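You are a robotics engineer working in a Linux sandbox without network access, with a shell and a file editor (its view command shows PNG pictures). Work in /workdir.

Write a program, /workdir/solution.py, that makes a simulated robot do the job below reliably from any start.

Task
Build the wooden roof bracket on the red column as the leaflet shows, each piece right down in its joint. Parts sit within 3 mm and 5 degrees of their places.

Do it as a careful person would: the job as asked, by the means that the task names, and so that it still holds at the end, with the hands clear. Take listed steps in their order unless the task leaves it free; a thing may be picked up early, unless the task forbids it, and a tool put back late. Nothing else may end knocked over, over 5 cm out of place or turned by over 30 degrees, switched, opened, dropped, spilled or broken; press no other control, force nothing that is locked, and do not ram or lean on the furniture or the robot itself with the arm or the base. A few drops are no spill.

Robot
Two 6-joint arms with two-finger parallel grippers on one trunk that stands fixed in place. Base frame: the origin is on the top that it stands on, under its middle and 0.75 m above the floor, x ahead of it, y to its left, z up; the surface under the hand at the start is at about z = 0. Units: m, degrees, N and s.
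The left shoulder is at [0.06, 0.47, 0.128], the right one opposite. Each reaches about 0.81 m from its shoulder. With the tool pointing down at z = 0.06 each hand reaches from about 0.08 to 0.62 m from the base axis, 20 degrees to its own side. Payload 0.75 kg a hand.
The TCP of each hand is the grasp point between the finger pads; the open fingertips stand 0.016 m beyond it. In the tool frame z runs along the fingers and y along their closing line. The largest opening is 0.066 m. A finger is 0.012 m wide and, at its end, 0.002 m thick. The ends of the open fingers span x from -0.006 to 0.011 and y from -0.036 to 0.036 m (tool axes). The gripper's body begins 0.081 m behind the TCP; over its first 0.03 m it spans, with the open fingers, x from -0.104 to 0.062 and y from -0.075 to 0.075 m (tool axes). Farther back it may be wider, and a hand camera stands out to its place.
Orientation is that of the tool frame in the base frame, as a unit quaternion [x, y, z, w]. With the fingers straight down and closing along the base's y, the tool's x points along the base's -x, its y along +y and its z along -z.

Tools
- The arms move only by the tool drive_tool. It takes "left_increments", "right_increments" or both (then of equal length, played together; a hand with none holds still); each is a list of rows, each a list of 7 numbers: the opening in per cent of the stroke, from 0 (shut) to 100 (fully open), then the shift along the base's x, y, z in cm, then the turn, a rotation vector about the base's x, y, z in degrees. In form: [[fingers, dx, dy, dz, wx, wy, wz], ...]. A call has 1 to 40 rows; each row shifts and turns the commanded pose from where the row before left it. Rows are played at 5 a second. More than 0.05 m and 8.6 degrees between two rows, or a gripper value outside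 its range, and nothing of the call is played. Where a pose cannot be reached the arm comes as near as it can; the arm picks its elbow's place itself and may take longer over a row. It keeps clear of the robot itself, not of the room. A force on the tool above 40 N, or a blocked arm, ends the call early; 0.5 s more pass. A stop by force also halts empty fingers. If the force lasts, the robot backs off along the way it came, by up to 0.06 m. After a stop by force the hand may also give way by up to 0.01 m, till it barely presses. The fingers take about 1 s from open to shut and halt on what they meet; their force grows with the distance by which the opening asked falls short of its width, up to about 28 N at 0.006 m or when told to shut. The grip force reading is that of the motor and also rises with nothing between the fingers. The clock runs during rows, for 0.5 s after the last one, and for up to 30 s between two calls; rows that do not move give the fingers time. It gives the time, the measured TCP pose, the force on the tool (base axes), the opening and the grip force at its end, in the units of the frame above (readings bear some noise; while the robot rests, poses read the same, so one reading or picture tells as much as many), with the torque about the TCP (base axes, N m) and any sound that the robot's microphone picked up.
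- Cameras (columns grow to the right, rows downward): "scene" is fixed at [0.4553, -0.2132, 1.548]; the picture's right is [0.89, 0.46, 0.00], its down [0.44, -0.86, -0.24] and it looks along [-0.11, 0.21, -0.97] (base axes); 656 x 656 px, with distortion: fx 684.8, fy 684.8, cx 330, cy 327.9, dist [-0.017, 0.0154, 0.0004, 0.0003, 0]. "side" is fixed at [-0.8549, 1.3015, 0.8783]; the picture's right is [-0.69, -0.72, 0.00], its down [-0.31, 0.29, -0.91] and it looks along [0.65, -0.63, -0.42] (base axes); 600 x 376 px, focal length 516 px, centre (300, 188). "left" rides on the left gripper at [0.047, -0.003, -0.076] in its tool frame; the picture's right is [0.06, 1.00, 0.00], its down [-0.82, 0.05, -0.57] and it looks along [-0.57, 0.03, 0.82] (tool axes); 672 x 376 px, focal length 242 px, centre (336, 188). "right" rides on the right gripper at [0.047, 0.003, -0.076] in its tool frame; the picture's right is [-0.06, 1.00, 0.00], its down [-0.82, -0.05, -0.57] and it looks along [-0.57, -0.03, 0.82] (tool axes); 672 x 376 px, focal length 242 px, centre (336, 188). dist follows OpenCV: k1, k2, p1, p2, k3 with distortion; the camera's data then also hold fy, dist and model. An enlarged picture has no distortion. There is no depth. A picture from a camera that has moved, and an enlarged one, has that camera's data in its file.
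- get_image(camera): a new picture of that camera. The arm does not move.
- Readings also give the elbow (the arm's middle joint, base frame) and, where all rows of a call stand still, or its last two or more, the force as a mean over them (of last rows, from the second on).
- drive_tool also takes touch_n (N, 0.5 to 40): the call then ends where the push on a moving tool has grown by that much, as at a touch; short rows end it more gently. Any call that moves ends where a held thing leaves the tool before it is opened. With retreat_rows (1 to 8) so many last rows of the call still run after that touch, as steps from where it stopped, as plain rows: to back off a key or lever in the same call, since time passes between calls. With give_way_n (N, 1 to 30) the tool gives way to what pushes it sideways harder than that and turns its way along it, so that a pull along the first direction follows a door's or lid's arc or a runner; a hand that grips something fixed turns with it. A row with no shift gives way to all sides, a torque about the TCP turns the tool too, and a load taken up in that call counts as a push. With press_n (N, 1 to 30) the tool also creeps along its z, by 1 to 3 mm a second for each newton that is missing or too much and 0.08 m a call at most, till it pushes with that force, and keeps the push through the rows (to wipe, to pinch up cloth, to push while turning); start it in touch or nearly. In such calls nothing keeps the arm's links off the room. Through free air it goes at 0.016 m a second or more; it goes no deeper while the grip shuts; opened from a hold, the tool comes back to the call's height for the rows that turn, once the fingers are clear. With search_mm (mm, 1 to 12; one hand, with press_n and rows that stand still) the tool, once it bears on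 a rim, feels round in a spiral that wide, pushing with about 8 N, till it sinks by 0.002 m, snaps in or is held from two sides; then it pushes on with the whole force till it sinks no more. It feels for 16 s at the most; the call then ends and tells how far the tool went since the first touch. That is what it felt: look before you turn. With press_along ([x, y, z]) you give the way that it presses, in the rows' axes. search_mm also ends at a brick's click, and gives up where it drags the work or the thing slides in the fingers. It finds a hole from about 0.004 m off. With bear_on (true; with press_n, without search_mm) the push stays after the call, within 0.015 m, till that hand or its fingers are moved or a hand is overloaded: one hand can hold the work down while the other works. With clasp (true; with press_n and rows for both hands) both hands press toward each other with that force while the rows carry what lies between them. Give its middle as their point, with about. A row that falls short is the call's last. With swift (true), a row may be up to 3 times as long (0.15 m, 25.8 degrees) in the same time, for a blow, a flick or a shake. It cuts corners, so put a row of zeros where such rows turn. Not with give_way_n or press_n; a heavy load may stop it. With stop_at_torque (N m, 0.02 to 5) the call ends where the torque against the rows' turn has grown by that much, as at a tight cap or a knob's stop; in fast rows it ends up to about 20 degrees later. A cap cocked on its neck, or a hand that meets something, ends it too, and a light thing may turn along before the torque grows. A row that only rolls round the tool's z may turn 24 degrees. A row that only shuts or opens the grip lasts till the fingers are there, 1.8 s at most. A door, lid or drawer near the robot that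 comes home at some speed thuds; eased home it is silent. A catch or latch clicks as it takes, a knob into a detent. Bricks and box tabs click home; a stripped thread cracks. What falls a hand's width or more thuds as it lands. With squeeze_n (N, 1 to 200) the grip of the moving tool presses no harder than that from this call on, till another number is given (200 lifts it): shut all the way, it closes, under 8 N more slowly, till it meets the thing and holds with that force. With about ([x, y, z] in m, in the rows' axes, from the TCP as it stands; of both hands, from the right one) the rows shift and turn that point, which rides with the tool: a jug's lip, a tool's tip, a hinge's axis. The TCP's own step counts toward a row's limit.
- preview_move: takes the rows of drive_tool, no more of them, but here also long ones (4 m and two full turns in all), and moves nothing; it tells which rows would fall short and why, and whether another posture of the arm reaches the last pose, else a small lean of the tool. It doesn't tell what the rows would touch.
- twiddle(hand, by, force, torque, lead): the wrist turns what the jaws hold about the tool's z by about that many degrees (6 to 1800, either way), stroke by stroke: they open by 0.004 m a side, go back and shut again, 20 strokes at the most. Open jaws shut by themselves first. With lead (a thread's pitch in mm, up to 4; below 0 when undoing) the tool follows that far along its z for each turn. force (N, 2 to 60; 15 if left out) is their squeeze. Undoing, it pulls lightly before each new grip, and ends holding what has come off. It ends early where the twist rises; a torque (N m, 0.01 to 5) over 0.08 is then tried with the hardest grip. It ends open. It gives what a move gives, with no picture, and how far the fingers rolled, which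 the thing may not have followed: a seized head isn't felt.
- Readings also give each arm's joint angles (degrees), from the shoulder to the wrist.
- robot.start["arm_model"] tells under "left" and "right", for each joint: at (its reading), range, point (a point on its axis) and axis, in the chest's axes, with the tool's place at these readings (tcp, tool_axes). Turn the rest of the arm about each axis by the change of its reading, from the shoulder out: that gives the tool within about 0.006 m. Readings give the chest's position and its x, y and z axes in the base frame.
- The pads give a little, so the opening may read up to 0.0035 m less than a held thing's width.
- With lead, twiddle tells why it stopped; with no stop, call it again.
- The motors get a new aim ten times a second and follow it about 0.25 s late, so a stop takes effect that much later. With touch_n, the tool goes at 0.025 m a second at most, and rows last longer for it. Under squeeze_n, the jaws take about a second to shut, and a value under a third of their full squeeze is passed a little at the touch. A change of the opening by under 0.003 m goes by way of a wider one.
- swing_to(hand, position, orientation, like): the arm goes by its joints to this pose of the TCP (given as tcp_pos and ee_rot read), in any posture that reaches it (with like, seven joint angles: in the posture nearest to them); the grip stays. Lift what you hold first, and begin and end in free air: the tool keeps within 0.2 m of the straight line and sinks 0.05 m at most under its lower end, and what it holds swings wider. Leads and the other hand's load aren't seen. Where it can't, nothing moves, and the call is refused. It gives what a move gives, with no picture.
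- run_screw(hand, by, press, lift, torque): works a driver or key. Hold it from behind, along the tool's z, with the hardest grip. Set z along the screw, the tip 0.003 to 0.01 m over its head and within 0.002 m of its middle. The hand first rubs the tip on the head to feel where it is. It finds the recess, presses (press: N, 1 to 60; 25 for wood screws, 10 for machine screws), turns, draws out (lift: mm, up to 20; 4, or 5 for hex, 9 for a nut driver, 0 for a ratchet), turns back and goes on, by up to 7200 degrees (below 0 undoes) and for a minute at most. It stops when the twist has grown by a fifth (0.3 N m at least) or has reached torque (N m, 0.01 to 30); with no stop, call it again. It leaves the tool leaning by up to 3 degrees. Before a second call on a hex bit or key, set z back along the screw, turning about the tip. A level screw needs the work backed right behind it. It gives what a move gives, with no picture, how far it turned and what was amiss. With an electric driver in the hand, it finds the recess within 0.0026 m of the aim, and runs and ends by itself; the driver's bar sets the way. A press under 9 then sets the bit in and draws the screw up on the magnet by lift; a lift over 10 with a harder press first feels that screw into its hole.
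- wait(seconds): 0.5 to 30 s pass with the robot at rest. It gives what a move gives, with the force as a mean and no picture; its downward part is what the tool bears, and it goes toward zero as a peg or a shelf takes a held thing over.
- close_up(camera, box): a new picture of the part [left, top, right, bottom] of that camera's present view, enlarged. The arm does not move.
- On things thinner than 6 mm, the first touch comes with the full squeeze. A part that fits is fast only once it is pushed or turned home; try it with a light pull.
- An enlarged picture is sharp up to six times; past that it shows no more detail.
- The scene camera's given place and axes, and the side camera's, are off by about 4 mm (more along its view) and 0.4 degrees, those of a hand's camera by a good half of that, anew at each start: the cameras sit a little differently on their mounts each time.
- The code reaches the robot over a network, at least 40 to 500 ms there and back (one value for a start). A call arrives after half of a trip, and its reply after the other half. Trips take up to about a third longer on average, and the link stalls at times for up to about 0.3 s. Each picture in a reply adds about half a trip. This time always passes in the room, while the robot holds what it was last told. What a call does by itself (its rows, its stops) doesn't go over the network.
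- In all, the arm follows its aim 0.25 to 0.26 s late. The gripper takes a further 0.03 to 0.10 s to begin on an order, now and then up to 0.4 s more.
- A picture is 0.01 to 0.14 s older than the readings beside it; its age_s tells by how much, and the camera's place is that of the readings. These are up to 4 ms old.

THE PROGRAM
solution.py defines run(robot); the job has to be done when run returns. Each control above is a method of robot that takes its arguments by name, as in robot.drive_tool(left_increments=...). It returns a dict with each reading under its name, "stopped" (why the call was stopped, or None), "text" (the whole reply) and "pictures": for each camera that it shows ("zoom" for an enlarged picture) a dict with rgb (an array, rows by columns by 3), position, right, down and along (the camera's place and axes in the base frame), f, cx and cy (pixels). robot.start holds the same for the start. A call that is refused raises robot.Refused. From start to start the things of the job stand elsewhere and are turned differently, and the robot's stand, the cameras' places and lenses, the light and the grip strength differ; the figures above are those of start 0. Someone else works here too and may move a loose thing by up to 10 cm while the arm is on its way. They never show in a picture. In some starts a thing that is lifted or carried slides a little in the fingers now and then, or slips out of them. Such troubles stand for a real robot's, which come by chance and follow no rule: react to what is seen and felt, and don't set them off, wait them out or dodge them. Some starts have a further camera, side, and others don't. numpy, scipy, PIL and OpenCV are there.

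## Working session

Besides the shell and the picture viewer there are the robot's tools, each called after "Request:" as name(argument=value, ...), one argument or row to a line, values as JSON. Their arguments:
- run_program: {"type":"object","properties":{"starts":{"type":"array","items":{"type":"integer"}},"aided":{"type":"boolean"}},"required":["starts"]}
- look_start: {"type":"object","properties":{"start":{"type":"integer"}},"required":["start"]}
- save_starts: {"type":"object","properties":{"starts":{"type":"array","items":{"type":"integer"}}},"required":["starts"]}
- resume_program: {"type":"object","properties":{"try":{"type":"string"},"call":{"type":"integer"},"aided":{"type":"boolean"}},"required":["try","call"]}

Start 0 reads:
t: 0.0
left_tcp_pos: [0.3481, 0.3707, 0.3144]
left_ee_rot: [0.0, 1.0, 0.003, -0.005]
left_force: [-0.2, 0.0, -0.8]
left_ft_torque: [0.01, -0.04, 0.0]
left_grip_width: 0.0662
left_grasp_force: 0.1
left_joint angles: [19.1, -7.8, 0.0, 82.1, -0.1, 106.4, 19.0]
left_elbow: [0.0771, 0.465, 0.432]
right_tcp_pos: [0.3954, -0.47, 0.2032]
right_ee_rot: [0.0, 1.0, -0.001, -0.007]
right_force: [-0.4, 0.2, -0.3]
right_ft_torque: [0.03, -0.02, 0.01]
right_grip_width: 0.0659
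right_grasp_force: 0.1
right_joint angles: [0.1, -3.8, 0.0, 99.2, -0.1, 85.5, 0.0]
right_elbow: [0.1009, -0.4691, 0.4316]
chest position: [-0.0001, 0.0002, 0.128]
chest axes: [[1.0, 0.0, 0.0], [0.0, 1.0, 0.0], [0.0, 0.0, 1.0]]
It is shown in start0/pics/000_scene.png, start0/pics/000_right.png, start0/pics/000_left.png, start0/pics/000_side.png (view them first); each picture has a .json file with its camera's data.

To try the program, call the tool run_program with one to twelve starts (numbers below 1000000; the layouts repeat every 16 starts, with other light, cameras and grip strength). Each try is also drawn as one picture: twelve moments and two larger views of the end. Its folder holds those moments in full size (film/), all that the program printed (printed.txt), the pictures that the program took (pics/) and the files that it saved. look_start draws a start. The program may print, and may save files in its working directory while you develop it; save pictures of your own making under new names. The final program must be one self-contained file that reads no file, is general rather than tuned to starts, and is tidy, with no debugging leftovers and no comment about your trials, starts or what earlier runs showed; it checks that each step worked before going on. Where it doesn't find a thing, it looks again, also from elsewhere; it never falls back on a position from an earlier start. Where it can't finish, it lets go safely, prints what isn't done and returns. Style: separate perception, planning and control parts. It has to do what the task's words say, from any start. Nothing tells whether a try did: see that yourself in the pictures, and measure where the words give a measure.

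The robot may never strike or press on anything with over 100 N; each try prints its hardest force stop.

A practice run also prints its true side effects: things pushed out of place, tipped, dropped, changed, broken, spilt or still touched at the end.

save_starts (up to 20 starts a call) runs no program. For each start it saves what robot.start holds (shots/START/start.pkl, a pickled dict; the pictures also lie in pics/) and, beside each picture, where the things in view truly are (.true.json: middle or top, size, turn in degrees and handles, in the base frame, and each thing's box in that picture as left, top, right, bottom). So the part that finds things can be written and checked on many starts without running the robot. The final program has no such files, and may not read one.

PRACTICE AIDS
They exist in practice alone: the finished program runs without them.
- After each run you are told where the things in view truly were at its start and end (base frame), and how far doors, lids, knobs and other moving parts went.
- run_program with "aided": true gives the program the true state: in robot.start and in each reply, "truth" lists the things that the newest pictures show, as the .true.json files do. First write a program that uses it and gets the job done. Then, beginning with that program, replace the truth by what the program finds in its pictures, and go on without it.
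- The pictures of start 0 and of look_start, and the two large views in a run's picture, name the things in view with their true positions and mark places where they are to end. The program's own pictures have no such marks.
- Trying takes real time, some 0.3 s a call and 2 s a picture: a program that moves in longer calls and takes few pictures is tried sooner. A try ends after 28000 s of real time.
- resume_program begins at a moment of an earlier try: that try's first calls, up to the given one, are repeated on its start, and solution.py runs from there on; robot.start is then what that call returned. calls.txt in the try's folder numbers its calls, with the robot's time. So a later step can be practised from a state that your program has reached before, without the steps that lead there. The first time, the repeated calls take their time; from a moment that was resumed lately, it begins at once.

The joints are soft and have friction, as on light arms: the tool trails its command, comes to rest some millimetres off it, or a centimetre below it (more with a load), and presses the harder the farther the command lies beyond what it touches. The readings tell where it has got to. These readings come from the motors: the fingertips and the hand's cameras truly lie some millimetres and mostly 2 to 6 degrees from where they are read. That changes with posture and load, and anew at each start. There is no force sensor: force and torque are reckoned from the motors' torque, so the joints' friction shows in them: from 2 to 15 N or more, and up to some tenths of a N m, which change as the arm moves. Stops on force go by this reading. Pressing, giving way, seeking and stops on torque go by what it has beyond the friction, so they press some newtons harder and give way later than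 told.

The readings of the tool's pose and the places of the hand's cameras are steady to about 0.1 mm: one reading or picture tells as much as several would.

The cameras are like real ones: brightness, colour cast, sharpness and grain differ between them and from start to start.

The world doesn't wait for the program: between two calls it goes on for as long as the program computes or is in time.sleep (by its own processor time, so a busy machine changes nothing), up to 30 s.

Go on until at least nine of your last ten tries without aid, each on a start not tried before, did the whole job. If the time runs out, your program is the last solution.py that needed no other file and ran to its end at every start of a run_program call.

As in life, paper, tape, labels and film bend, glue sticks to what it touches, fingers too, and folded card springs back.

```bash
cd /workdir; ls -laR . | head -50; for f in start0/pics/*.json; do echo $f; cat $f; echo; done; nproc; free -g; python3 -c "import cv2, scipy, numpy; print(cv2.__version__, scipy.__version__, numpy.__version__)"
```

```text
.:
total 16
drwxr-xr-x  4 agent agent 4096 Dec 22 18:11 .
drwxr-xr-x 22 root  root  4096 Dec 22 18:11 ..
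drwxr-xr-x  2 agent agent 4096 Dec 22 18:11 pics
drwxr-xr-x  3 agent agent 4096 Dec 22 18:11 start0

./pics:
total 8
drwxr-xr-x 2 agent agent 4096 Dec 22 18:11 .
drwxr-xr-x 4 agent agent 4096 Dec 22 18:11 ..

./start0:
total 12
drwxr-xr-x 3 agent agent 4096 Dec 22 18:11 .
drwxr-xr-x 4 agent agent 4096 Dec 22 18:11 ..
drwxr-xr-x 2 agent agent 4096 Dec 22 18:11 pics

./start0/pics:
total 1456
drwxr-xr-x 2 agent agent   4096 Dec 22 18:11 .
drwxr-xr-x 3 agent agent   4096 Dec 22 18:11 ..
-rw-r--r-- 1 agent agent    197 Jan  1  1970 000_left.json
-rw-r--r-- 1 agent agent 304351 Jan  1  1970 000_left.png
-rw-r--r-- 1 agent agent    201 Jan  1  1970 000_right.json
-rw-r--r-- 1 agent agent 273129 Jan  1  1970 000_right.png
-rw-r--r-- 1 agent agent    274 Jan  1  1970 000_scene.json
-rw-r--r-- 1 agent agent 564382 Jan  1  1970 000_scene.png
-rw-r--r-- 1 agent agent    199 Jan  1  1970 000_side.json
-rw-r--r-- 1 agent agent 317980 Jan  1  1970 000_side.png
start0/pics/000_left.json
{"position": [0.3017, 0.3677, 0.3912], "right": [-0.0595, 0.9982, 0.0069], "down": [0.8225, 0.0451, 0.567], "along": [0.5656, 0.0394, -0.8237], "f": 241.6, "cx": 336.0, "cy": 188.0, "age_s": 0.039}
start0/pics/000_right.json
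{"position": [0.3495, -0.4664, 0.2796], "right": [0.0587, 0.9983, -0.0031], "down": [0.8247, -0.0468, 0.5636], "along": [0.5625, -0.0356, -0.8261], "f": 241.6, "cx": 336.0, "cy": 188.0, "age_s": 0.025}
start0/pics/000_scene.json
{"position": [0.4553, -0.2132, 1.548], "right": [0.8898, 0.4563, 0.0], "down": [0.4433, -0.8644, -0.2374], "along": [-0.1083, 0.2112, -0.9714], "f": 684.8, "cx": 330.0, "cy": 327.9, "fy": 684.8, "dist": [-0.017, 0.0154, 0.0004, 0.0003, 0], "model": "radial", "age_s": 0.095}
start0/pics/000_side.json
{"position": [-0.8549, 1.3015, 0.8783], "right": [-0.6924, -0.7215, 0.0], "down": [-0.3057, 0.2934, -0.9058], "along": [0.6535, -0.6272, -0.4237], "f": 516.5, "cx": 300.0, "cy": 188.0, "age_s": 0.07}
2
               total        used        free      shared  buff/cache   available
Mem:               3           0           3           0           0           3
Swap:              0           0           0
4.12.0 1.16.1 2.3.5
```

View /workdir/start0/pics/000_scene.png

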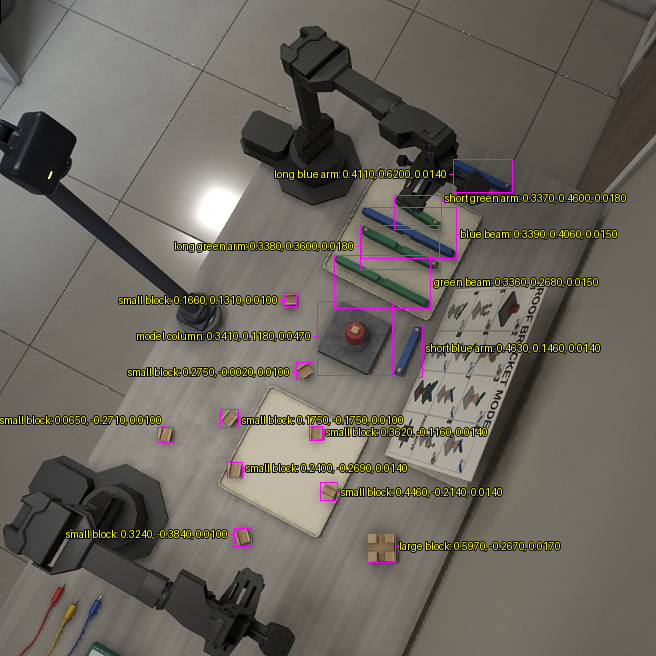

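View /workdir/start0/pics/000_right.png

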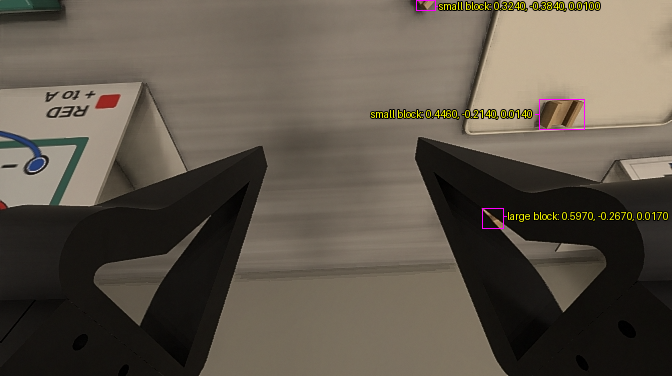

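View /workdir/start0/pics/000_left.png

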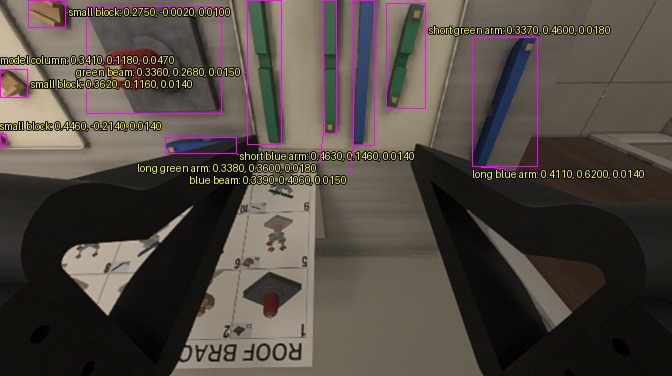

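View /workdir/start0/pics/000_side.png

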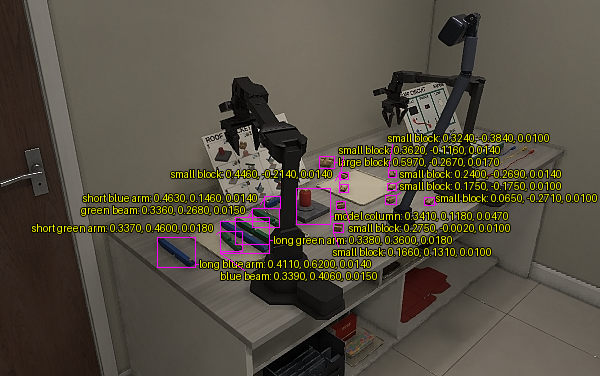

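Request:
save_starts(
  starts=[0,1,2,3,4,5,6,7,8,9,10,11,12,13,14,15],
)

```text
shots/0: start.pkl, pics/000_scene.true.json, pics/000_right.true.json, pics/000_left.true.json, pics/000_side.true.json
shots/1: start.pkl, pics/000_scene.true.json, pics/000_right.true.json, pics/000_left.true.json, pics/000_side.true.json
shots/2: start.pkl, pics/000_scene.true.json, pics/000_right.true.json, pics/000_left.true.json, pics/000_side.true.json
shots/3: start.pkl, pics/000_scene.true.json, pics/000_right.true.json, pics/000_left.true.json, pics/000_side.true.json
shots/4: start.pkl, pics/000_scene.true.json, pics/000_right.true.json, pics/000_left.true.json, pics/000_side.true.json
shots/5: start.pkl, pics/000_scene.true.json, pics/000_right.true.json, pics/000_left.true.json, pics/000_side.true.json
shots/6: start.pkl, pics/000_scene.true.json, pics/000_right.true.json, pics/000_left.true.json, pics/000_side.true.json
shots/7: start.pkl, pics/000_scene.true.json, pics/000_right.true.json, pics/000_left.true.json, pics/000_side.true.json
shots/8: start.pkl, pics/000_scene.true.json, pics/000_right.true.json, pics/000_left.true.json, pics/000_side.true.json
shots/9: start.pkl, pics/000_scene.true.json, pics/000_right.true.json, pics/000_left.true.json, pics/000_side.true.json
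shots/10: start.pkl, pics/000_scene.true.json, pics/000_right.true.json, pics/000_left.true.json, pics/000_side.true.json
shots/11: start.pkl, pics/000_scene.true.json, pics/000_right.true.json, pics/000_left.true.json, pics/000_side.true.json
shots/12: start.pkl, pics/000_scene.true.json, pics/000_right.true.json, pics/000_left.true.json, pics/000_side.true.json
shots/13: start.pkl, pics/000_scene.true.json, pics/000_right.true.json, pics/000_left.true.json, pics/000_side.true.json
shots/14: start.pkl, pics/000_scene.true.json, pics/000_right.true.json, pics/000_left.true.json, pics/000_side.true.json
shots/15: start.pkl, pics/000_scene.true.json, pics/000_right.true.json, pics/000_left.true.json, pics/000_side.true.json
```

```bash
cd /workdir; cat > solution.py <<'EOF'
import numpy as np
from PIL import Image
def run(robot):
    s = robot.start
    for k, v in s.items():
        if k != 'pictures':
            print(k, ':', v)
    for i, box in enumerate([[380,280,560,490],[440,280,550,390],[410,340,520,450],[380,390,490,500],[310,290,420,400],[340,190,460,310],[350,510,420,580]]):
        r = robot.close_up(camera='scene', box=box)
        p = r['pictures']['zoom']
        print({k: v for k, v in p.items() if k != 'rgb'}, p['rgb'].shape)
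        print(r['text'])
    r = robot.close_up(camera='side', box=[190,120,310,220])
    r = robot.close_up(camera='left', box=[170,180,330,376])
EOF
```

```text
(no output)
```

Request:
run_program(
  starts=[0],
  aided=true,
)

```text
start 0: the program ran to its end; ended at 1 s after 9 calls; force stops 0; side effects: none; picture: runs/002_start0/film.png
truly, at the start (base frame, m): model column middle [0.341, 0.118, 0.047], turned -89.0 degrees; large block middle [0.597, -0.267, 0.017], turned -62.0 degrees; short green arm middle [0.337, 0.46, 0.018], turned 171.0 degrees; short blue arm middle [0.463, 0.146, 0.014], turned 93.0 degrees; small block middle [0.446, -0.214, 0.014], turned -179.0 degrees; small block middle [0.175, -0.175, 0.01], turned -100.0 degrees; small block middle [0.24, -0.269, 0.014], turned 109.0 degrees; small block middle [0.275, -0.002, 0.01], turned -119.0 degrees; long green arm middle [0.338, 0.36, 0.018], turned -1.0 degrees; long blue arm middle [0.411, 0.62, 0.014], turned 179.0 degrees; small block middle [0.065, -0.271, 0.01], turned -74.0 degrees; small block middle [0.362, -0.116, 0.014], turned 115.0 degrees; small block middle [0.166, 0.131, 0.01], turned 30.0 degrees; small block middle [0.324, -0.384, 0.01], turned -44.0 degrees; green beam middle [0.336, 0.268, 0.015], turned -1.0 degrees; blue beam middle [0.339, 0.406, 0.015], turned -1.0 degrees
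truly, at the end (base frame, m): model column middle [0.341, 0.118, 0.047], turned -89.0 degrees; large block middle [0.597, -0.267, 0.017], turned -62.0 degrees; short green arm middle [0.337, 0.46, 0.018], turned 171.0 degrees; short blue arm middle [0.463, 0.146, 0.014], turned 93.0 degrees; small block middle [0.446, -0.214, 0.014], turned -179.0 degrees; small block middle [0.175, -0.175, 0.01], turned -100.0 degrees; small block middle [0.24, -0.269, 0.014], turned 109.0 degrees; small block middle [0.275, -0.002, 0.01], turned -119.0 degrees; long green arm middle [0.338, 0.36, 0.018], turned -1.0 degrees; long blue arm middle [0.411, 0.62, 0.014], turned 179.0 degrees; small block middle [0.065, -0.271, 0.01], turned -74.0 degrees; small block middle [0.362, -0.116, 0.014], turned 115.0 degrees; small block middle [0.166, 0.131, 0.01], turned 30.0 degrees; small block middle [0.324, -0.384, 0.01], turned -44.0 degrees; green beam middle [0.336, 0.268, 0.015], turned -1.0 degrees; blue beam middle [0.339, 0.406, 0.015], turned -1.0 degrees
4696, 0.2844], [0.3983, -0.4695, 0.2749], [0.3967, -0.4698, 0.1702]], 'axis': [[0.0, 0.0, 1.0], [-0.0015, 1.0, 0.0], [0.0, 0.0, 0.0], [-0.0015, 1.0, 0.0], [0.9955, 0.0015, -0.0946], [-0.0017, 1.0, -0.0026], [-0.0154, -0.0026, -0.9999]], 'slides': [False, False, False, False, False, False, False], 'tcp': [0.3953, -0.47, 0.0752], 'tool_axes': [[-0.9999, -0.0008, 0.0146], [-0.0008, 1.0, -0.0026], [-0.0146, -0.0026, -0.9999]]}}
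{'position': array([ 0.4553, -0.2132,  1.548 ]), 'right': array([0.8898, 0.4563, 0.    ]), 'down': array([ 0.4433, -0.8644, -0.2374]), 'along': array([-0.1083,  0.2112, -0.9714]), 'f': 2135.4, 'cx': -109.4, 'cy': 149.5, 'age_s': 0.109} (656, 656, 3)
3.12 times; it has an f, cx and cy of its own
{'position': array([ 0.4553, -0.2132,  1.548 ]), 'right': array([0.8898, 0.4563, 0.    ]), 'down': array([ 0.4433, -0.8644, -0.2374]), 'along': array([-0.1083,  0.2112, -0.9714]), 'f': 4074.0, 'cx': -654.7, 'cy': 285.8, 'age_s': 0.056} (656, 656, 3)
5.95 times; it has an f, cx and cy of its own
{'position': array([ 0.4553, -0.2132,  1.548 ]), 'right': array([0.8898, 0.4563, 0.    ]), 'down': array([ 0.4433, -0.8644, -0.2374]), 'along': array([-0.1083,  0.2112, -0.9714]), 'f': 4077.0, 'cx': -476.5, 'cy': -72.0, 'age_s': 0.07} (656, 656, 3)
5.95 times; it has an f, cx and cy of its own
{'position': array([ 0.4553, -0.2132,  1.548 ]), 'right': array([0.8898, 0.4563, 0.    ]), 'down': array([ 0.4433, -0.8644, -0.2374]), 'along': array([-0.1083,  0.2112, -0.9714]), 'f': 4077.0, 'cx': -297.9, 'cy': -370.0, 'age_s': 0.073} (656, 656, 3)
5.95 times; it has an f, cx and cy of its own
{'position': array([ 0.4553, -0.2132,  1.548 ]), 'right': array([0.8898, 0.4563, 0.    ]), 'down': array([ 0.4433, -0.8644, -0.2374]), 'along': array([-0.1083,  0.2112, -0.9714]), 'f': 4083.0, 'cx': 119.2, 'cy': 225.8, 'age_s': 0.097} (656, 656, 3)
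5.96 times; it has an f, cx and cy of its own
{'position': array([ 0.4553, -0.2132,  1.548 ]), 'right': array([0.8898, 0.4563, 0.    ]), 'down': array([ 0.4433, -0.8644, -0.2374]), 'along': array([-0.1083,  0.2112, -0.9714]), 'f': 3737.7, 'cx': -54.4, 'cy': 753.6, 'age_s': 0.111} (656, 656, 3)
5.46 times; it has an f, cx and cy of its own
{'position': array([ 0.4553, -0.2132,  1.548 ]), 'right': array([0.8898, 0.4563, 0.    ]), 'down': array([ 0.4433, -0.8644, -0.2374]), 'along': array([-0.1083,  0.2112, -0.9714]), 'f': 6393.9, 'cx': -186.1, 'cy': -1701.6, 'age_s': 0.068} (656, 656, 3)
9.34 times; it has an f, cx and cy of its own
```

```bash
cd /workdir; ls -R runs | head -80; cat runs/002_start0/printed.txt | head -40; cat runs/002_start0/calls.txt; cat shots/0/pics/000_scene.true.json
```

```text
runs:
002_start0

runs/002_start0:
calls.txt
film
film.png
pics
printed.txt
solution.py

runs/002_start0/film:
00_0s.png
01_0s.png
02_0s.png
03_0s.png
04_0s.png
05_0s.png
06_1s.png
07_1s.png
08_1s.png
09_1s.png
10_1s.png
11_1s.png

runs/002_start0/pics:
000_left.json
000_left.png
000_right.json
000_right.png
000_scene.json
000_scene.png
000_side.json
000_side.png
001_zoom.json
001_zoom.png
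002_zoom.json
002_zoom.png
003_zoom.json
003_zoom.png
004_zoom.json
004_zoom.png
005_zoom.json
005_zoom.png
006_zoom.json
006_zoom.png
007_zoom.json
007_zoom.png
008_zoom.json
008_zoom.png
009_zoom.json
009_zoom.png
stopped : None
text : t: 0.0
left_tcp_pos: [0.3481, 0.3707, 0.3144]
left_ee_rot: [0.0, 1.0, 0.003, -0.005]
left_force: [-0.2, 0.0, -0.8]
left_ft_torque: [0.01, -0.04, 0.0]
left_grip_width: 0.0662
left_grasp_force: 0.1
left_joint angles: [19.1, -7.8, 0.0, 82.1, -0.1, 106.4, 19.0]
left_elbow: [0.0771, 0.465, 0.432]
right_tcp_pos: [0.3954, -0.47, 0.2032]
right_ee_rot: [0.0, 1.0, -0.001, -0.007]
right_force: [-0.4, 0.2, -0.3]
right_ft_torque: [0.03, -0.02, 0.01]
right_grip_width: 0.0659
right_grasp_force: 0.1
right_joint angles: [0.1, -3.8, 0.0, 99.2, -0.1, 85.5, 0.0]
right_elbow: [0.1009, -0.4691, 0.4316]
chest position: [-0.0001, 0.0002, 0.128]
chest axes: [[1.0, 0.0, 0.0], [0.0, 1.0, 0.0], [0.0, 0.0, 1.0]]
t : 0.0
left_tcp_pos : [0.3481, 0.3707, 0.3144]
left_ee_rot : [0.0, 1.0, 0.003, -0.005]
left_force : [-0.2, 0.0, -0.8]
left_ft_torque : [0.01, -0.04, 0.0]
left_grip_width : 0.0662
left_grasp_force : 0.1
left_joint angles : [19.1, -7.8, 0.0, 82.1, -0.1, 106.4, 19.0]
left_elbow : [0.0771, 0.465, 0.432]
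right_tcp_pos : [0.3954, -0.47, 0.2032]
right_ee_rot : [0.0, 1.0, -0.001, -0.007]
right_force : [-0.4, 0.2, -0.3]
right_ft_torque : [0.03, -0.02, 0.01]
right_grip_width : 0.0659
right_grasp_force : 0.1
right_joint angles : [0.1, -3.8, 0.0, 99.2, -0.1, 85.5, 0.0]
right_elbow : [0.1009, -0.4691, 0.4316]
chest position : [-0.0001, 0.0002, 0.128]
chest axes : [[1.0, 0.0, 0.0], [0.0, 1.0, 0.0], [0.0, 0.0, 1.0]]
truth : [{'name': 'model column', 'centre': [0.341, 0.118, 0.047], 'size': [0.13, 0.13, 0.094], 'yaw': -89.0, 'tilt': 0, 'foot_top_z': [0.0, 0.094]}, {'name': 'large block', 'centre': [0.597, -0.267, 0.017], 'size': [0.056, 0.056, 0.033], 'yaw': -62.0, 'tilt': 0, 'foot_top_z': [0.0, 0.033]}, {'name': 'short green arm', 'centre': [0.337, 0.46, 0.018], 'size': [0.124, 0.016, 0.028], 'yaw': 171.0, 'tilt': 0, 'foot_top_z': [0.004, 0.032]}, {'name': 'short blue arm', 'centre': [0.463, 0.146, 0.014], 'size': [0.124, 0.016, 0.028], 'yaw': 93.0, 'tilt': 0, 'foot_top_z': [0.0, 0.028]}, {'name': 'small block', 'centre': [0.446, -0.214, 0.014], 'size': [0.028, 0.028, 0.02], 'yaw': -179.0, 'tilt': 0, 'foot_top_z': [0.004, 0.024]}, {'name': 'small block', 'centre': [0.175, -0.175, 0.01], 'size': [0.028, 0.028, 0.02], 'yaw': -100.0, 'tilt': 0, 'foot_top_z': [0.0, 0.02]}, {'name': 'small block', 'centre': [0.24, -0.269, 0.014], 'size': [0.028, 0.028, 0.02], 'yaw': 109.0, 'tilt': 0, 'foot_top_z': [0.004, 0.024]}, {'name': 'small block', 'centre': [0.275, -0.002, 0.01], 'size': [0.028, 0.028, 0.02], 'yaw': -119.0, 'tilt': 0, 'foot_top_z': [0.0, 0.02]}, {'name': 'long green arm', 'centre': [0.338, 0.36, 0.018], 'size': [0.2, 0.016, 0.028], 'yaw': -1.0, 'tilt': 0, 'foot_top_z': [0.004, 0.032]}, {'name': 'long blue arm', 'centre': [0.411, 0.62, 0.014], 'size': [0.2, 0.016, 0.028], 'yaw':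 179.0, 'tilt': 0, 'foot_top_z': [0.0, 0.028]}, {'name': 'small block', 'centre': [0.065, -0.271, 0.01], 'size': [0.028, 0.028, 0.02], 'yaw': -74.0, 'tilt': 0, 'foot_top_z': [0.0, 0.02]}, {'name': 'small block', 'centre': [0.362, -0.116, 0.014], 'size': [0.028, 0.028, 0.02], 'yaw': 115.0, 'tilt': 0, 'foot_top_z': [0.004, 0.024]}, {'name': 'small block', 'centre': [0.166, 0.131, 0.01], 'size': [0.028, 0.028, 0.02], 'yaw': 30.0, 'tilt': 0, 'foot_top_z': [0.0, 0.02]}, {'name': 'small block', 'centre': [0.324, -0.384, 0.01], 'size': [0.028, 0.028, 0.02], 'yaw': -44.0, 'tilt': 0, 'foot_top_z': [0.0, 0.02]}, {'name': 'green beam', 'centre': [0.336, 0.268, 0.015], 'size': [0.244, 0.016, 0.022], 'yaw': -1.0, 'tilt': 0, 'foot_top_z': [0.004, 0.026]}, {'name': 'blue beam', 'centre': [0.339, 0.406, 0.015], 'size': [0.244, 0.016, 0.022], 'yaw': -1.0, 'tilt': 0, 'foot_top_z': [0.004, 0.026]}]
1 0.1 s close_up
2 0.2 s close_up
3 0.2 s close_up
4 0.3 s close_up
5 0.4 s close_up
6 0.5 s close_up
7 0.6 s close_up
8 0.7 s close_up
9 0.7 s close_up
{"time_s": 0.0, "things": [{"name": "model column", "centre": [0.341, 0.118, 0.047], "size": [0.13, 0.13, 0.094], "yaw": -89.0, "tilt": 0, "foot_top_z": [0.0, 0.094], "box": [317, 301, 392, 375]}, {"name": "large block", "centre": [0.597, -0.267, 0.017], "size": [0.056, 0.056, 0.033], "yaw": -62.0, "tilt": 0, "foot_top_z": [0.0, 0.033], "box": [367, 533, 395, 562]}, {"name": "short green arm", "centre": [0.337, 0.46, 0.018], "size": [0.124, 0.016, 0.028], "yaw": 171.0, "tilt": 0, "foot_top_z": [0.004, 0.032], "box": [394, 195, 441, 229]}, {"name": "short blue arm", "centre": [0.463, 0.146, 0.014], "size": [0.124, 0.016, 0.028], "yaw": 93.0, "tilt": 0, "foot_top_z": [0.0, 0.028], "box": [393, 325, 422, 377]}, {"name": "small block", "centre": [0.446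, -0.214, 0.014], "size": [0.028, 0.028, 0.02], "yaw": -179.0, "tilt": 0, "foot_top_z": [0.004, 0.024], "box": [320, 482, 337, 500]}, {"name": "small block", "centre": [0.175, -0.175, 0.01], "size": [0.028, 0.028, 0.02], "yaw": -100.0, "tilt": 0, "foot_top_z": [0.0, 0.02], "box": [220, 409, 238, 427]}, {"name": "small block", "centre": [0.24, -0.269, 0.014], "size": [0.028, 0.028, 0.02], "yaw": 109.0, "tilt": 0, "foot_top_z": [0.004, 0.024], "box": [227, 462, 242, 477]}, {"name": "small block", "centre": [0.275, -0.002, 0.01], "size": [0.028, 0.028, 0.02], "yaw": -119.0, "tilt": 0, "foot_top_z": [0.0, 0.02], "box": [296, 362, 313, 379]}, {"name": "long green arm", "centre": [0.338, 0.36, 0.018], "size": [0.2, 0.016, 0.028], "yaw": -1.0, "tilt": 0, "foot_top_z": [0.004, 0.032], "box": [360, 225, 439, 269]}, {"name": "long blue arm", "centre": [0.411, 0.62, 0.014], "size": [0.2, 0.016, 0.028], "yaw": 179.0, "tilt": 0, "foot_top_z": [0.0, 0.028], "box": [453, 159, 512, 192]}, {"name": "small block", "centre": [0.065, -0.271, 0.01], "size": [0.028, 0.028, 0.02], "yaw": -74.0, "tilt": 0, "foot_top_z": [0.0, 0.02], "box": [157, 427, 173, 442]}, {"name": "small block", "centre": [0.362, -0.116, 0.014], "size": [0.028, 0.028, 0.02], "yaw": 115.0, "tilt": 0, "foot_top_z": [0.004, 0.024], "box": [309, 426, 322, 440]}, {"name": "small block", "centre": [0.166, 0.131, 0.01], "size": [0.028, 0.028, 0.02], "yaw": 30.0, "tilt": 0, "foot_top_z": [0.0, 0.02], "box": [284, 293, 296, 306]}, {"name": "small block", "centre": [0.324, -0.384, 0.01], "size": [0.028, 0.028, 0.02], "yaw": -44.0, "tilt": 0, "foot_top_z": [0.0, 0.02], "box": [234, 528, 251, 546]}, {"name": "green beam", "centre": [0.336, 0.268, 0.015], "size": [0.244, 0.016, 0.022], "yaw": -1.0, "tilt": 0, "foot_top_z": [0.004, 0.026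], "box": [334, 255, 430, 308]}, {"name": "blue beam", "centre": [0.339, 0.406, 0.015], "size": [0.244, 0.016, 0.022], "yaw": -1.0, "tilt": 0, "foot_top_z": [0.004, 0.026], "box": [361, 207, 456, 258]}]}
```

View /workdir/runs/002_start0/pics/001_zoom.png

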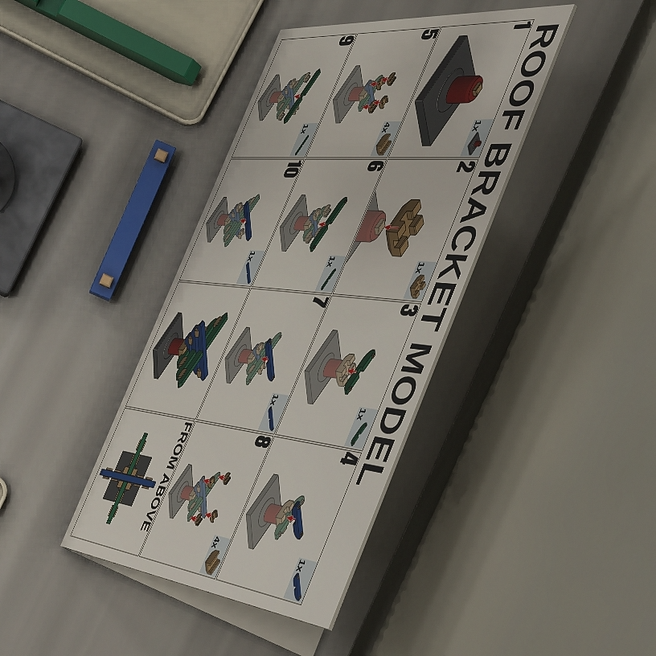

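View /workdir/runs/002_start0/pics/002_zoom.png

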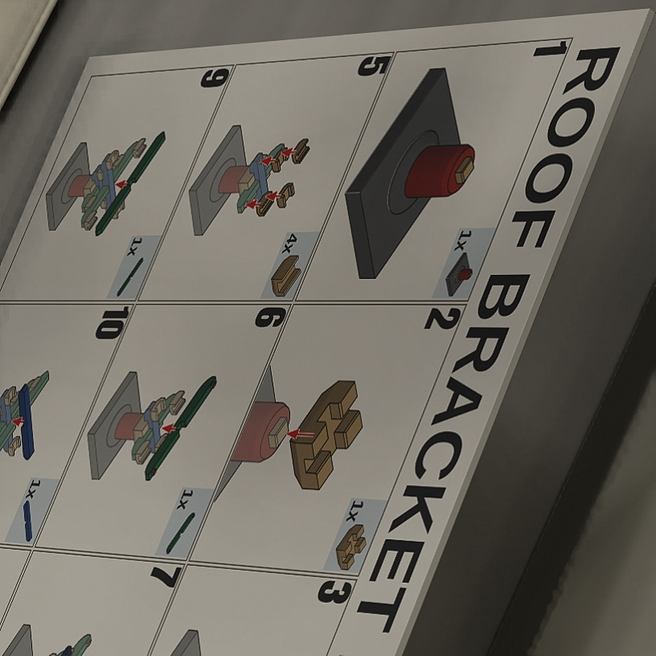

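View /workdir/runs/002_start0/pics/003_zoom.png

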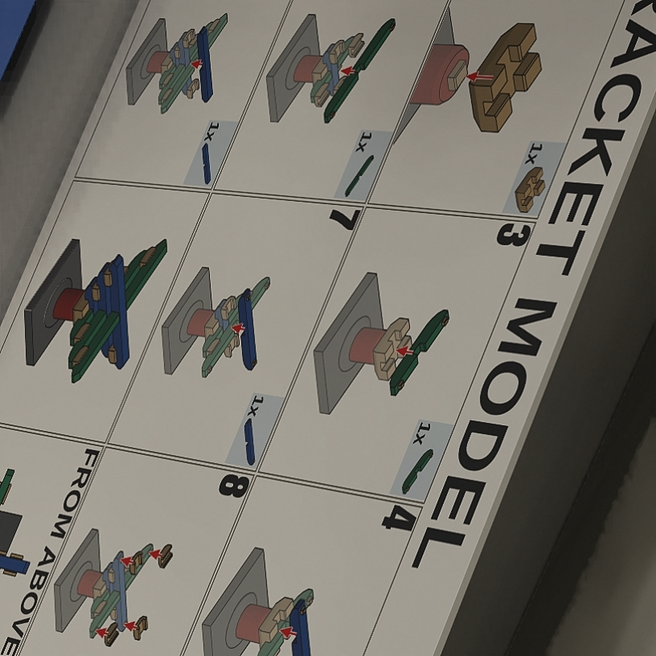

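View /workdir/runs/002_start0/pics/005_zoom.png

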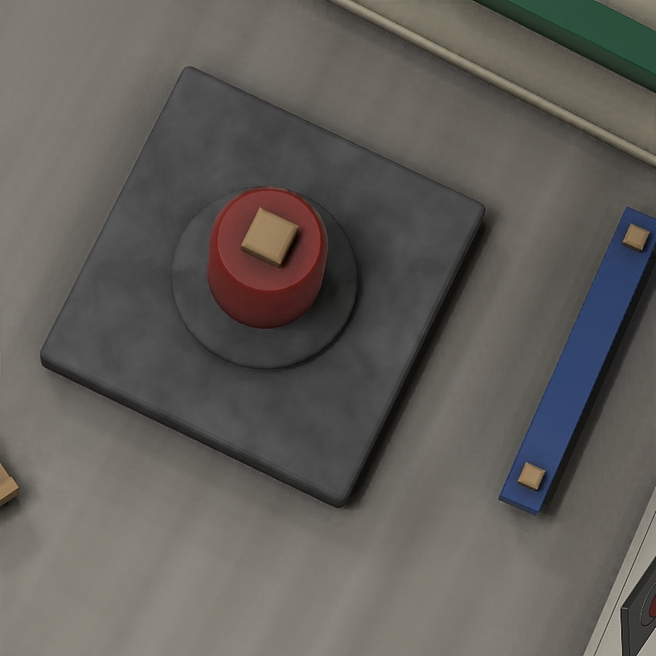

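View /workdir/runs/002_start0/pics/006_zoom.png

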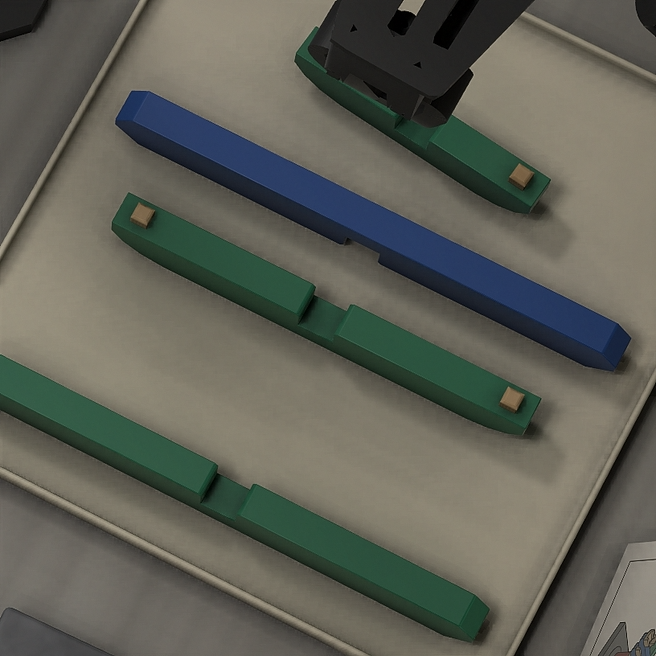

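View /workdir/runs/002_start0/pics/007_zoom.png

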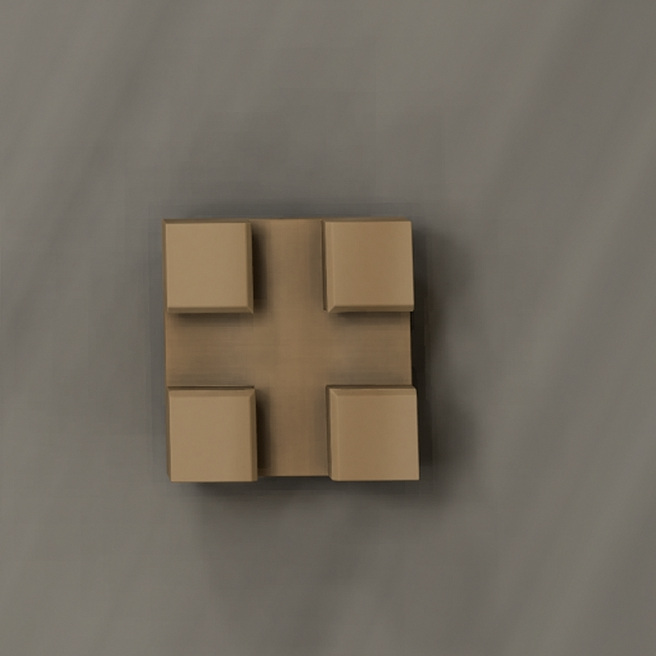

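View /workdir/runs/002_start0/film.png

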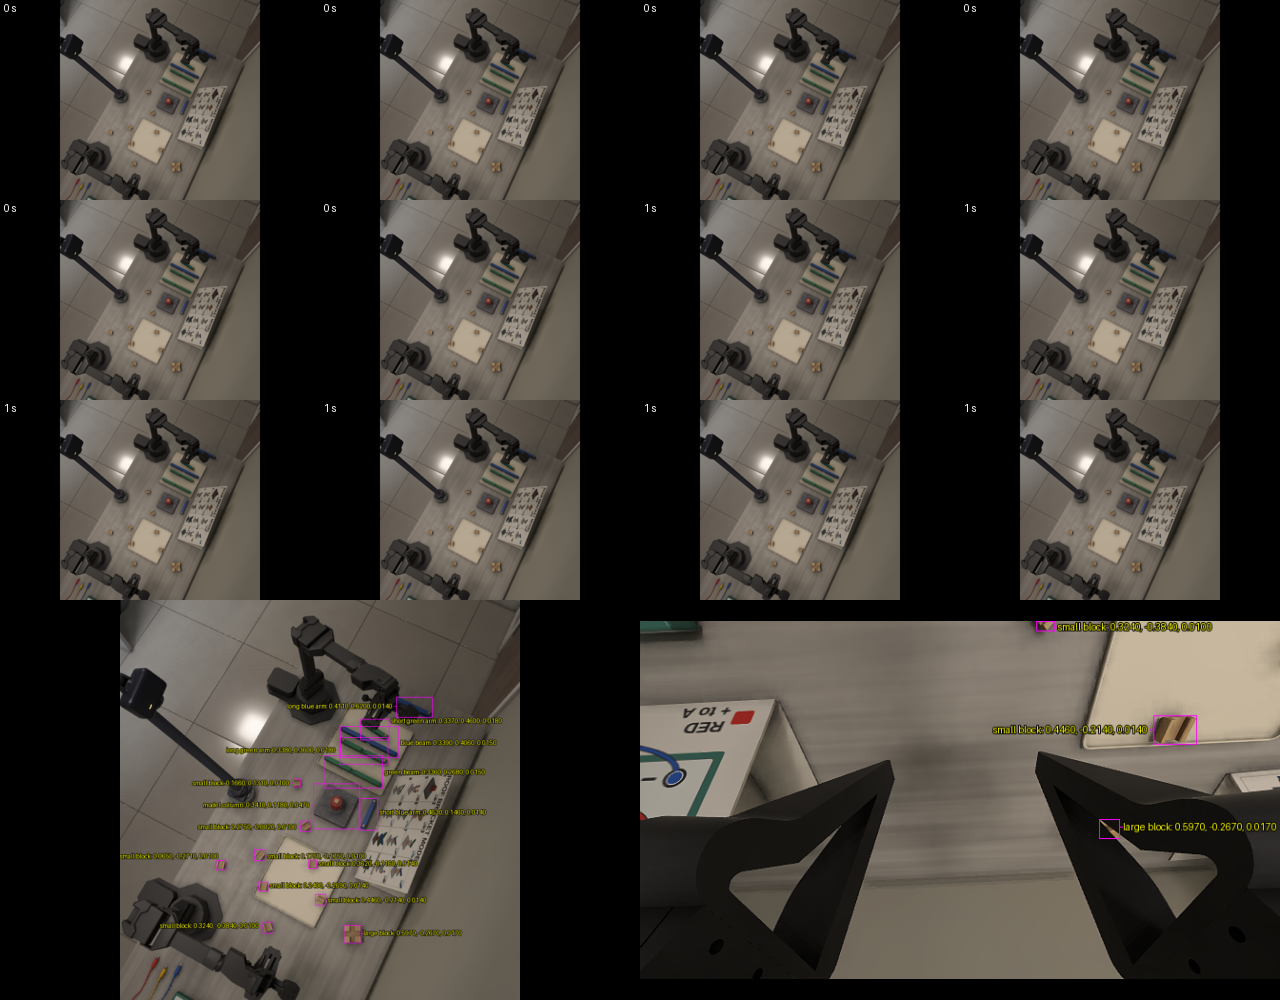

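```bash
cd /workdir; cat > /tmp/m.py <<'EOF'
import pickle, json, numpy as np, cv2
ims=[]
for s in range(16):
    d=pickle.load(open(f'shots/{s}/start.pkl','rb'))
    p=d['pictures']['scene']
    print(s, list(d['pictures']), p['rgb'].shape, p['position'], p['along'], p['f'], p.get('dist'), d['left_tcp_pos'], d['right_tcp_pos'], d['chest position'])
    im=p['rgb'].copy()
    im=cv2.resize(im,(656,656))
    cv2.putText(im,str(s),(10,40),0,1.2,(255,255,0),2)
    ims.append(im)
for k in range(4):
    m=np.vstack([np.hstack(ims[4*k:4*k+2]),np.hstack(ims[4*k+2:4*k+4])])
    cv2.imwrite(f'/tmp/m{k}.png',m[...,::-1])
d=pickle.load(open(f'shots/0/start.pkl','rb'))
print(d['arm_model'])
print(d.keys())
EOF
python3 /tmp/m.py
```

```text
0 ['scene', 'right', 'left', 'side'] (656, 656, 3) [ 0.4553 -0.2132  1.548 ] [-0.1083  0.2112 -0.9714] 684.8 [-0.017   0.0154  0.0004  0.0003  0.    ] [0.3481, 0.3707, 0.3144] [0.3954, -0.47, 0.2032] [-0.0001, 0.0002, 0.128]
1 ['scene', 'right', 'left', 'side'] (656, 656, 3) [-0.2442 -0.0215  1.1612] [ 0.3235  0.0146 -0.9461] 521.1 [-0.017   0.0154  0.0004  0.0003  0.    ] [0.2931, 0.4114, 0.318] [0.3954, -0.4694, 0.2036] [0.0, 0.0001, 0.128]
2 ['scene', 'right', 'left', 'side'] (656, 656, 3) [-0.1017  0.0272  1.1095] [ 0.3522  0.0489 -0.9346] 527.9 [-0.017   0.0154  0.0004  0.0003  0.    ] [0.3541, 0.221, 0.2256] [0.3453, -0.0735, 0.2239] [0.0001, 0.0001, 0.1279]
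3 ['scene', 'right', 'left', 'side'] (656, 656, 3) [-0.1598 -0.29    1.4205] [ 0.2565  0.1853 -0.9486] 780.8 [-0.017   0.0154  0.0004  0.0003  0.    ] [0.2876, 0.2067, 0.2987] [0.2883, -0.0117, 0.2246] [-0.0, -0.0, 0.1278]
4 ['scene', 'right', 'left', 'side'] (656, 656, 3) [0.0363 0.105  1.2078] [ 0.246  -0.0494 -0.968 ] 594.9 [-0.017   0.0154  0.0004  0.0003  0.    ] [0.3622, 0.2075, 0.225] [0.3391, -0.0955, 0.2239] [0.0001, -0.0001, 0.1279]
5 ['scene', 'right', 'left', 'side'] (656, 656, 3) [0.476  0.0947 1.1814] [-0.2358 -0.0775 -0.9687] 586.9 [-0.017   0.0154  0.0004  0.0003  0.    ] [0.3168, 0.1559, 0.2247] [0.3401, -0.0932, 0.2239] [0.0, -0.0, 0.1281]
6 ['scene', 'right', 'left', 'side'] (656, 656, 3) [-0.3387 -0.6158  1.2896] [ 0.3925  0.3995 -0.8285] 749.7 [-0.017   0.0154  0.0004  0.0003  0.    ] [0.2939, 0.1966, 0.2704] [0.3476, -0.063, 0.2249] [0.0001, -0.0001, 0.1279]
7 ['scene', 'right', 'left', 'side'] (656, 656, 3) [ 0.161  -0.0714  1.2483] [ 0.0213  0.2334 -0.9722] 516.8 [-0.017   0.0154  0.0004  0.0003  0.    ] [0.3163, 0.4813, 0.2952] [0.3957, -0.4695, 0.2038] [-0.0002, -0.0001, 0.128]
8 ['scene', 'right', 'left', 'side'] (656, 656, 3) [-0.2325 -0.4567  1.0245] [ 0.3848  0.4056 -0.8291] 647.0 [-0.017   0.0154  0.0004  0.0003  0.    ] [0.3353, 0.4717, 0.2748] [0.3955, -0.4712, 0.2037] [-0.0, 0.0001, 0.1279]
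9 ['scene', 'right', 'left', 'side'] (656, 656, 3) [-0.0771  0.3027  1.1713] [ 0.3073 -0.0853 -0.9478] 731.9 [-0.017   0.0154  0.0004  0.0003  0.    ] [0.318, 0.4108, 0.2616] [0.3953, -0.4695, 0.2031] [-0.0, 0.0001, 0.1282]
10 ['scene', 'right', 'left', 'side'] (656, 656, 3) [0.4536 0.0754 1.2245] [-0.1902 -0.095  -0.9771] 565.8 [-0.017   0.0154  0.0004  0.0003  0.    ] [0.2897, 0.2027, 0.3161] [0.2839, -0.0496, 0.2519] [-0.0001, -0.0, 0.1279]
11 ['scene', 'right', 'left', 'side'] (656, 656, 3) [-0.2042 -0.4172  0.975 ] [ 0.4063  0.4264 -0.8081] 698.3 [-0.017   0.0154  0.0004  0.0003  0.    ] [0.2533, 0.3329, 0.348] [0.3955, -0.4688, 0.2034] [-0.0001, -0.0001, 0.128]
12 ['scene', 'right', 'left', 'side'] (656, 656, 3) [0.5498 0.332  1.1535] [-0.281  -0.2412 -0.9289] 537.9 [-0.017   0.0154  0.0004  0.0003  0.    ] [0.3025, 0.2895, 0.338] [0.2896, -0.0069, 0.2235] [-0.0001, 0.0, 0.1279]
13 ['scene', 'right', 'left', 'side'] (656, 656, 3) [-0.1812 -0.2504  1.4512] [ 0.3368  0.1539 -0.9289] 778.8 [-0.017   0.0154  0.0004  0.0003  0.    ] [0.306, 0.1775, 0.2555] [0.3422, -0.0858, 0.2251] [-0.0002, 0.0001, 0.1278]
14 ['scene', 'right', 'left', 'side'] (656, 656, 3) [-0.0248 -0.2262  1.1426] [ 0.2411  0.2314 -0.9425] 608.6 [-0.017   0.0154  0.0004  0.0003  0.    ] [0.3562, 0.4134, 0.3003] [0.2889, -0.0102, 0.2247] [0.0001, -0.0, 0.1281]
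15 ['scene', 'right', 'left', 'side'] (656, 656, 3) [-0.1377  0.1637  1.4922] [ 0.3425 -0.0135 -0.9394] 745.2 [-0.017   0.0154  0.0004  0.0003  0.    ] [0.3073, 0.2842, 0.3252] [0.2887, -0.0198, 0.2245] [0.0002, 0.0, 0.128]
{'left': {'at': [19.1, -7.79, 0.0, 82.15, -0.1, 106.37, 19.0], 'range': [[-175.0, 175.0], [-104.0, 70.0], [0.0, 0.0], [2.0, 178.0], [-175.0, 175.0], [-105.0, 126.0], [-175.0, 175.0]], 'point': [[0.06, 0.47, -0.048], [0.06, 0.47, 0.0], [0.06, 0.47, 0.0], [0.0774, 0.464, 0.3053], [0.2593, 0.401, 0.3592], [0.3503, 0.3695, 0.3862], [0.3491, 0.3701, 0.2815]], 'axis': [[0.0, 0.0, -1.0], [0.3272, 0.9449, 0.0], [0.0, 0.0, 0.0], [0.3272, 0.9449, 0.0], [-0.91, 0.3151, -0.2695], [0.3268, 0.9451, 0.0018], [0.0116, -0.0059, 0.9999]], 'slides': [False, False, False, False, False, False, False], 'tcp': [0.3481, 0.3706, 0.1865], 'tool_axes': [[-0.9999, 0.0005, 0.0108], [0.0005, 1.0, 0.0059], [-0.0108, 0.0059, -0.9999]]}, 'right': {'at': [0.08, -3.78, 0.0, 99.21, -0.15, 85.45, 0.01], 'range': [[-175.0, 175.0], [-104.0, 70.0], [0.0, 0.0], [2.0, 178.0], [-175.0, 175.0], [-105.0, 126.0], [-175.0, 175.0]], 'point': [[0.06, -0.47, -0.048], [0.06, -0.47, 0.0], [0.06, -0.47, 0.0], [0.0996, -0.4699, 0.3033], [0.2987, -0.4696, 0.2844], [0.3983, -0.4695, 0.2749], [0.3967, -0.4698, 0.1702]], 'axis': [[0.0, 0.0, 1.0], [-0.0015, 1.0, 0.0], [0.0, 0.0, 0.0], [-0.0015, 1.0, 0.0], [0.9955, 0.0015, -0.0946], [-0.0017, 1.0, -0.0026], [-0.0154, -0.0026, -0.9999]], 'slides': [False, False, False, False, False, False, False], 'tcp': [0.3953, -0.47, 0.0752], 'tool_axes': [[-0.9999, -0.0008, 0.0146], [-0.0008, 1.0, -0.0026], [-0.0146, -0.0026, -0.9999]]}}
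dict_keys(['stopped', 'text', 't', 'left_tcp_pos', 'left_ee_rot', 'left_force', 'left_ft_torque', 'left_grip_width', 'left_grasp_force', 'left_joint angles', 'left_elbow', 'right_tcp_pos', 'right_ee_rot', 'right_force', 'right_ft_torque', 'right_grip_width', 'right_grasp_force', 'right_joint angles', 'right_elbow', 'chest position', 'chest axes', 'pictures', 'arm_model'])
```

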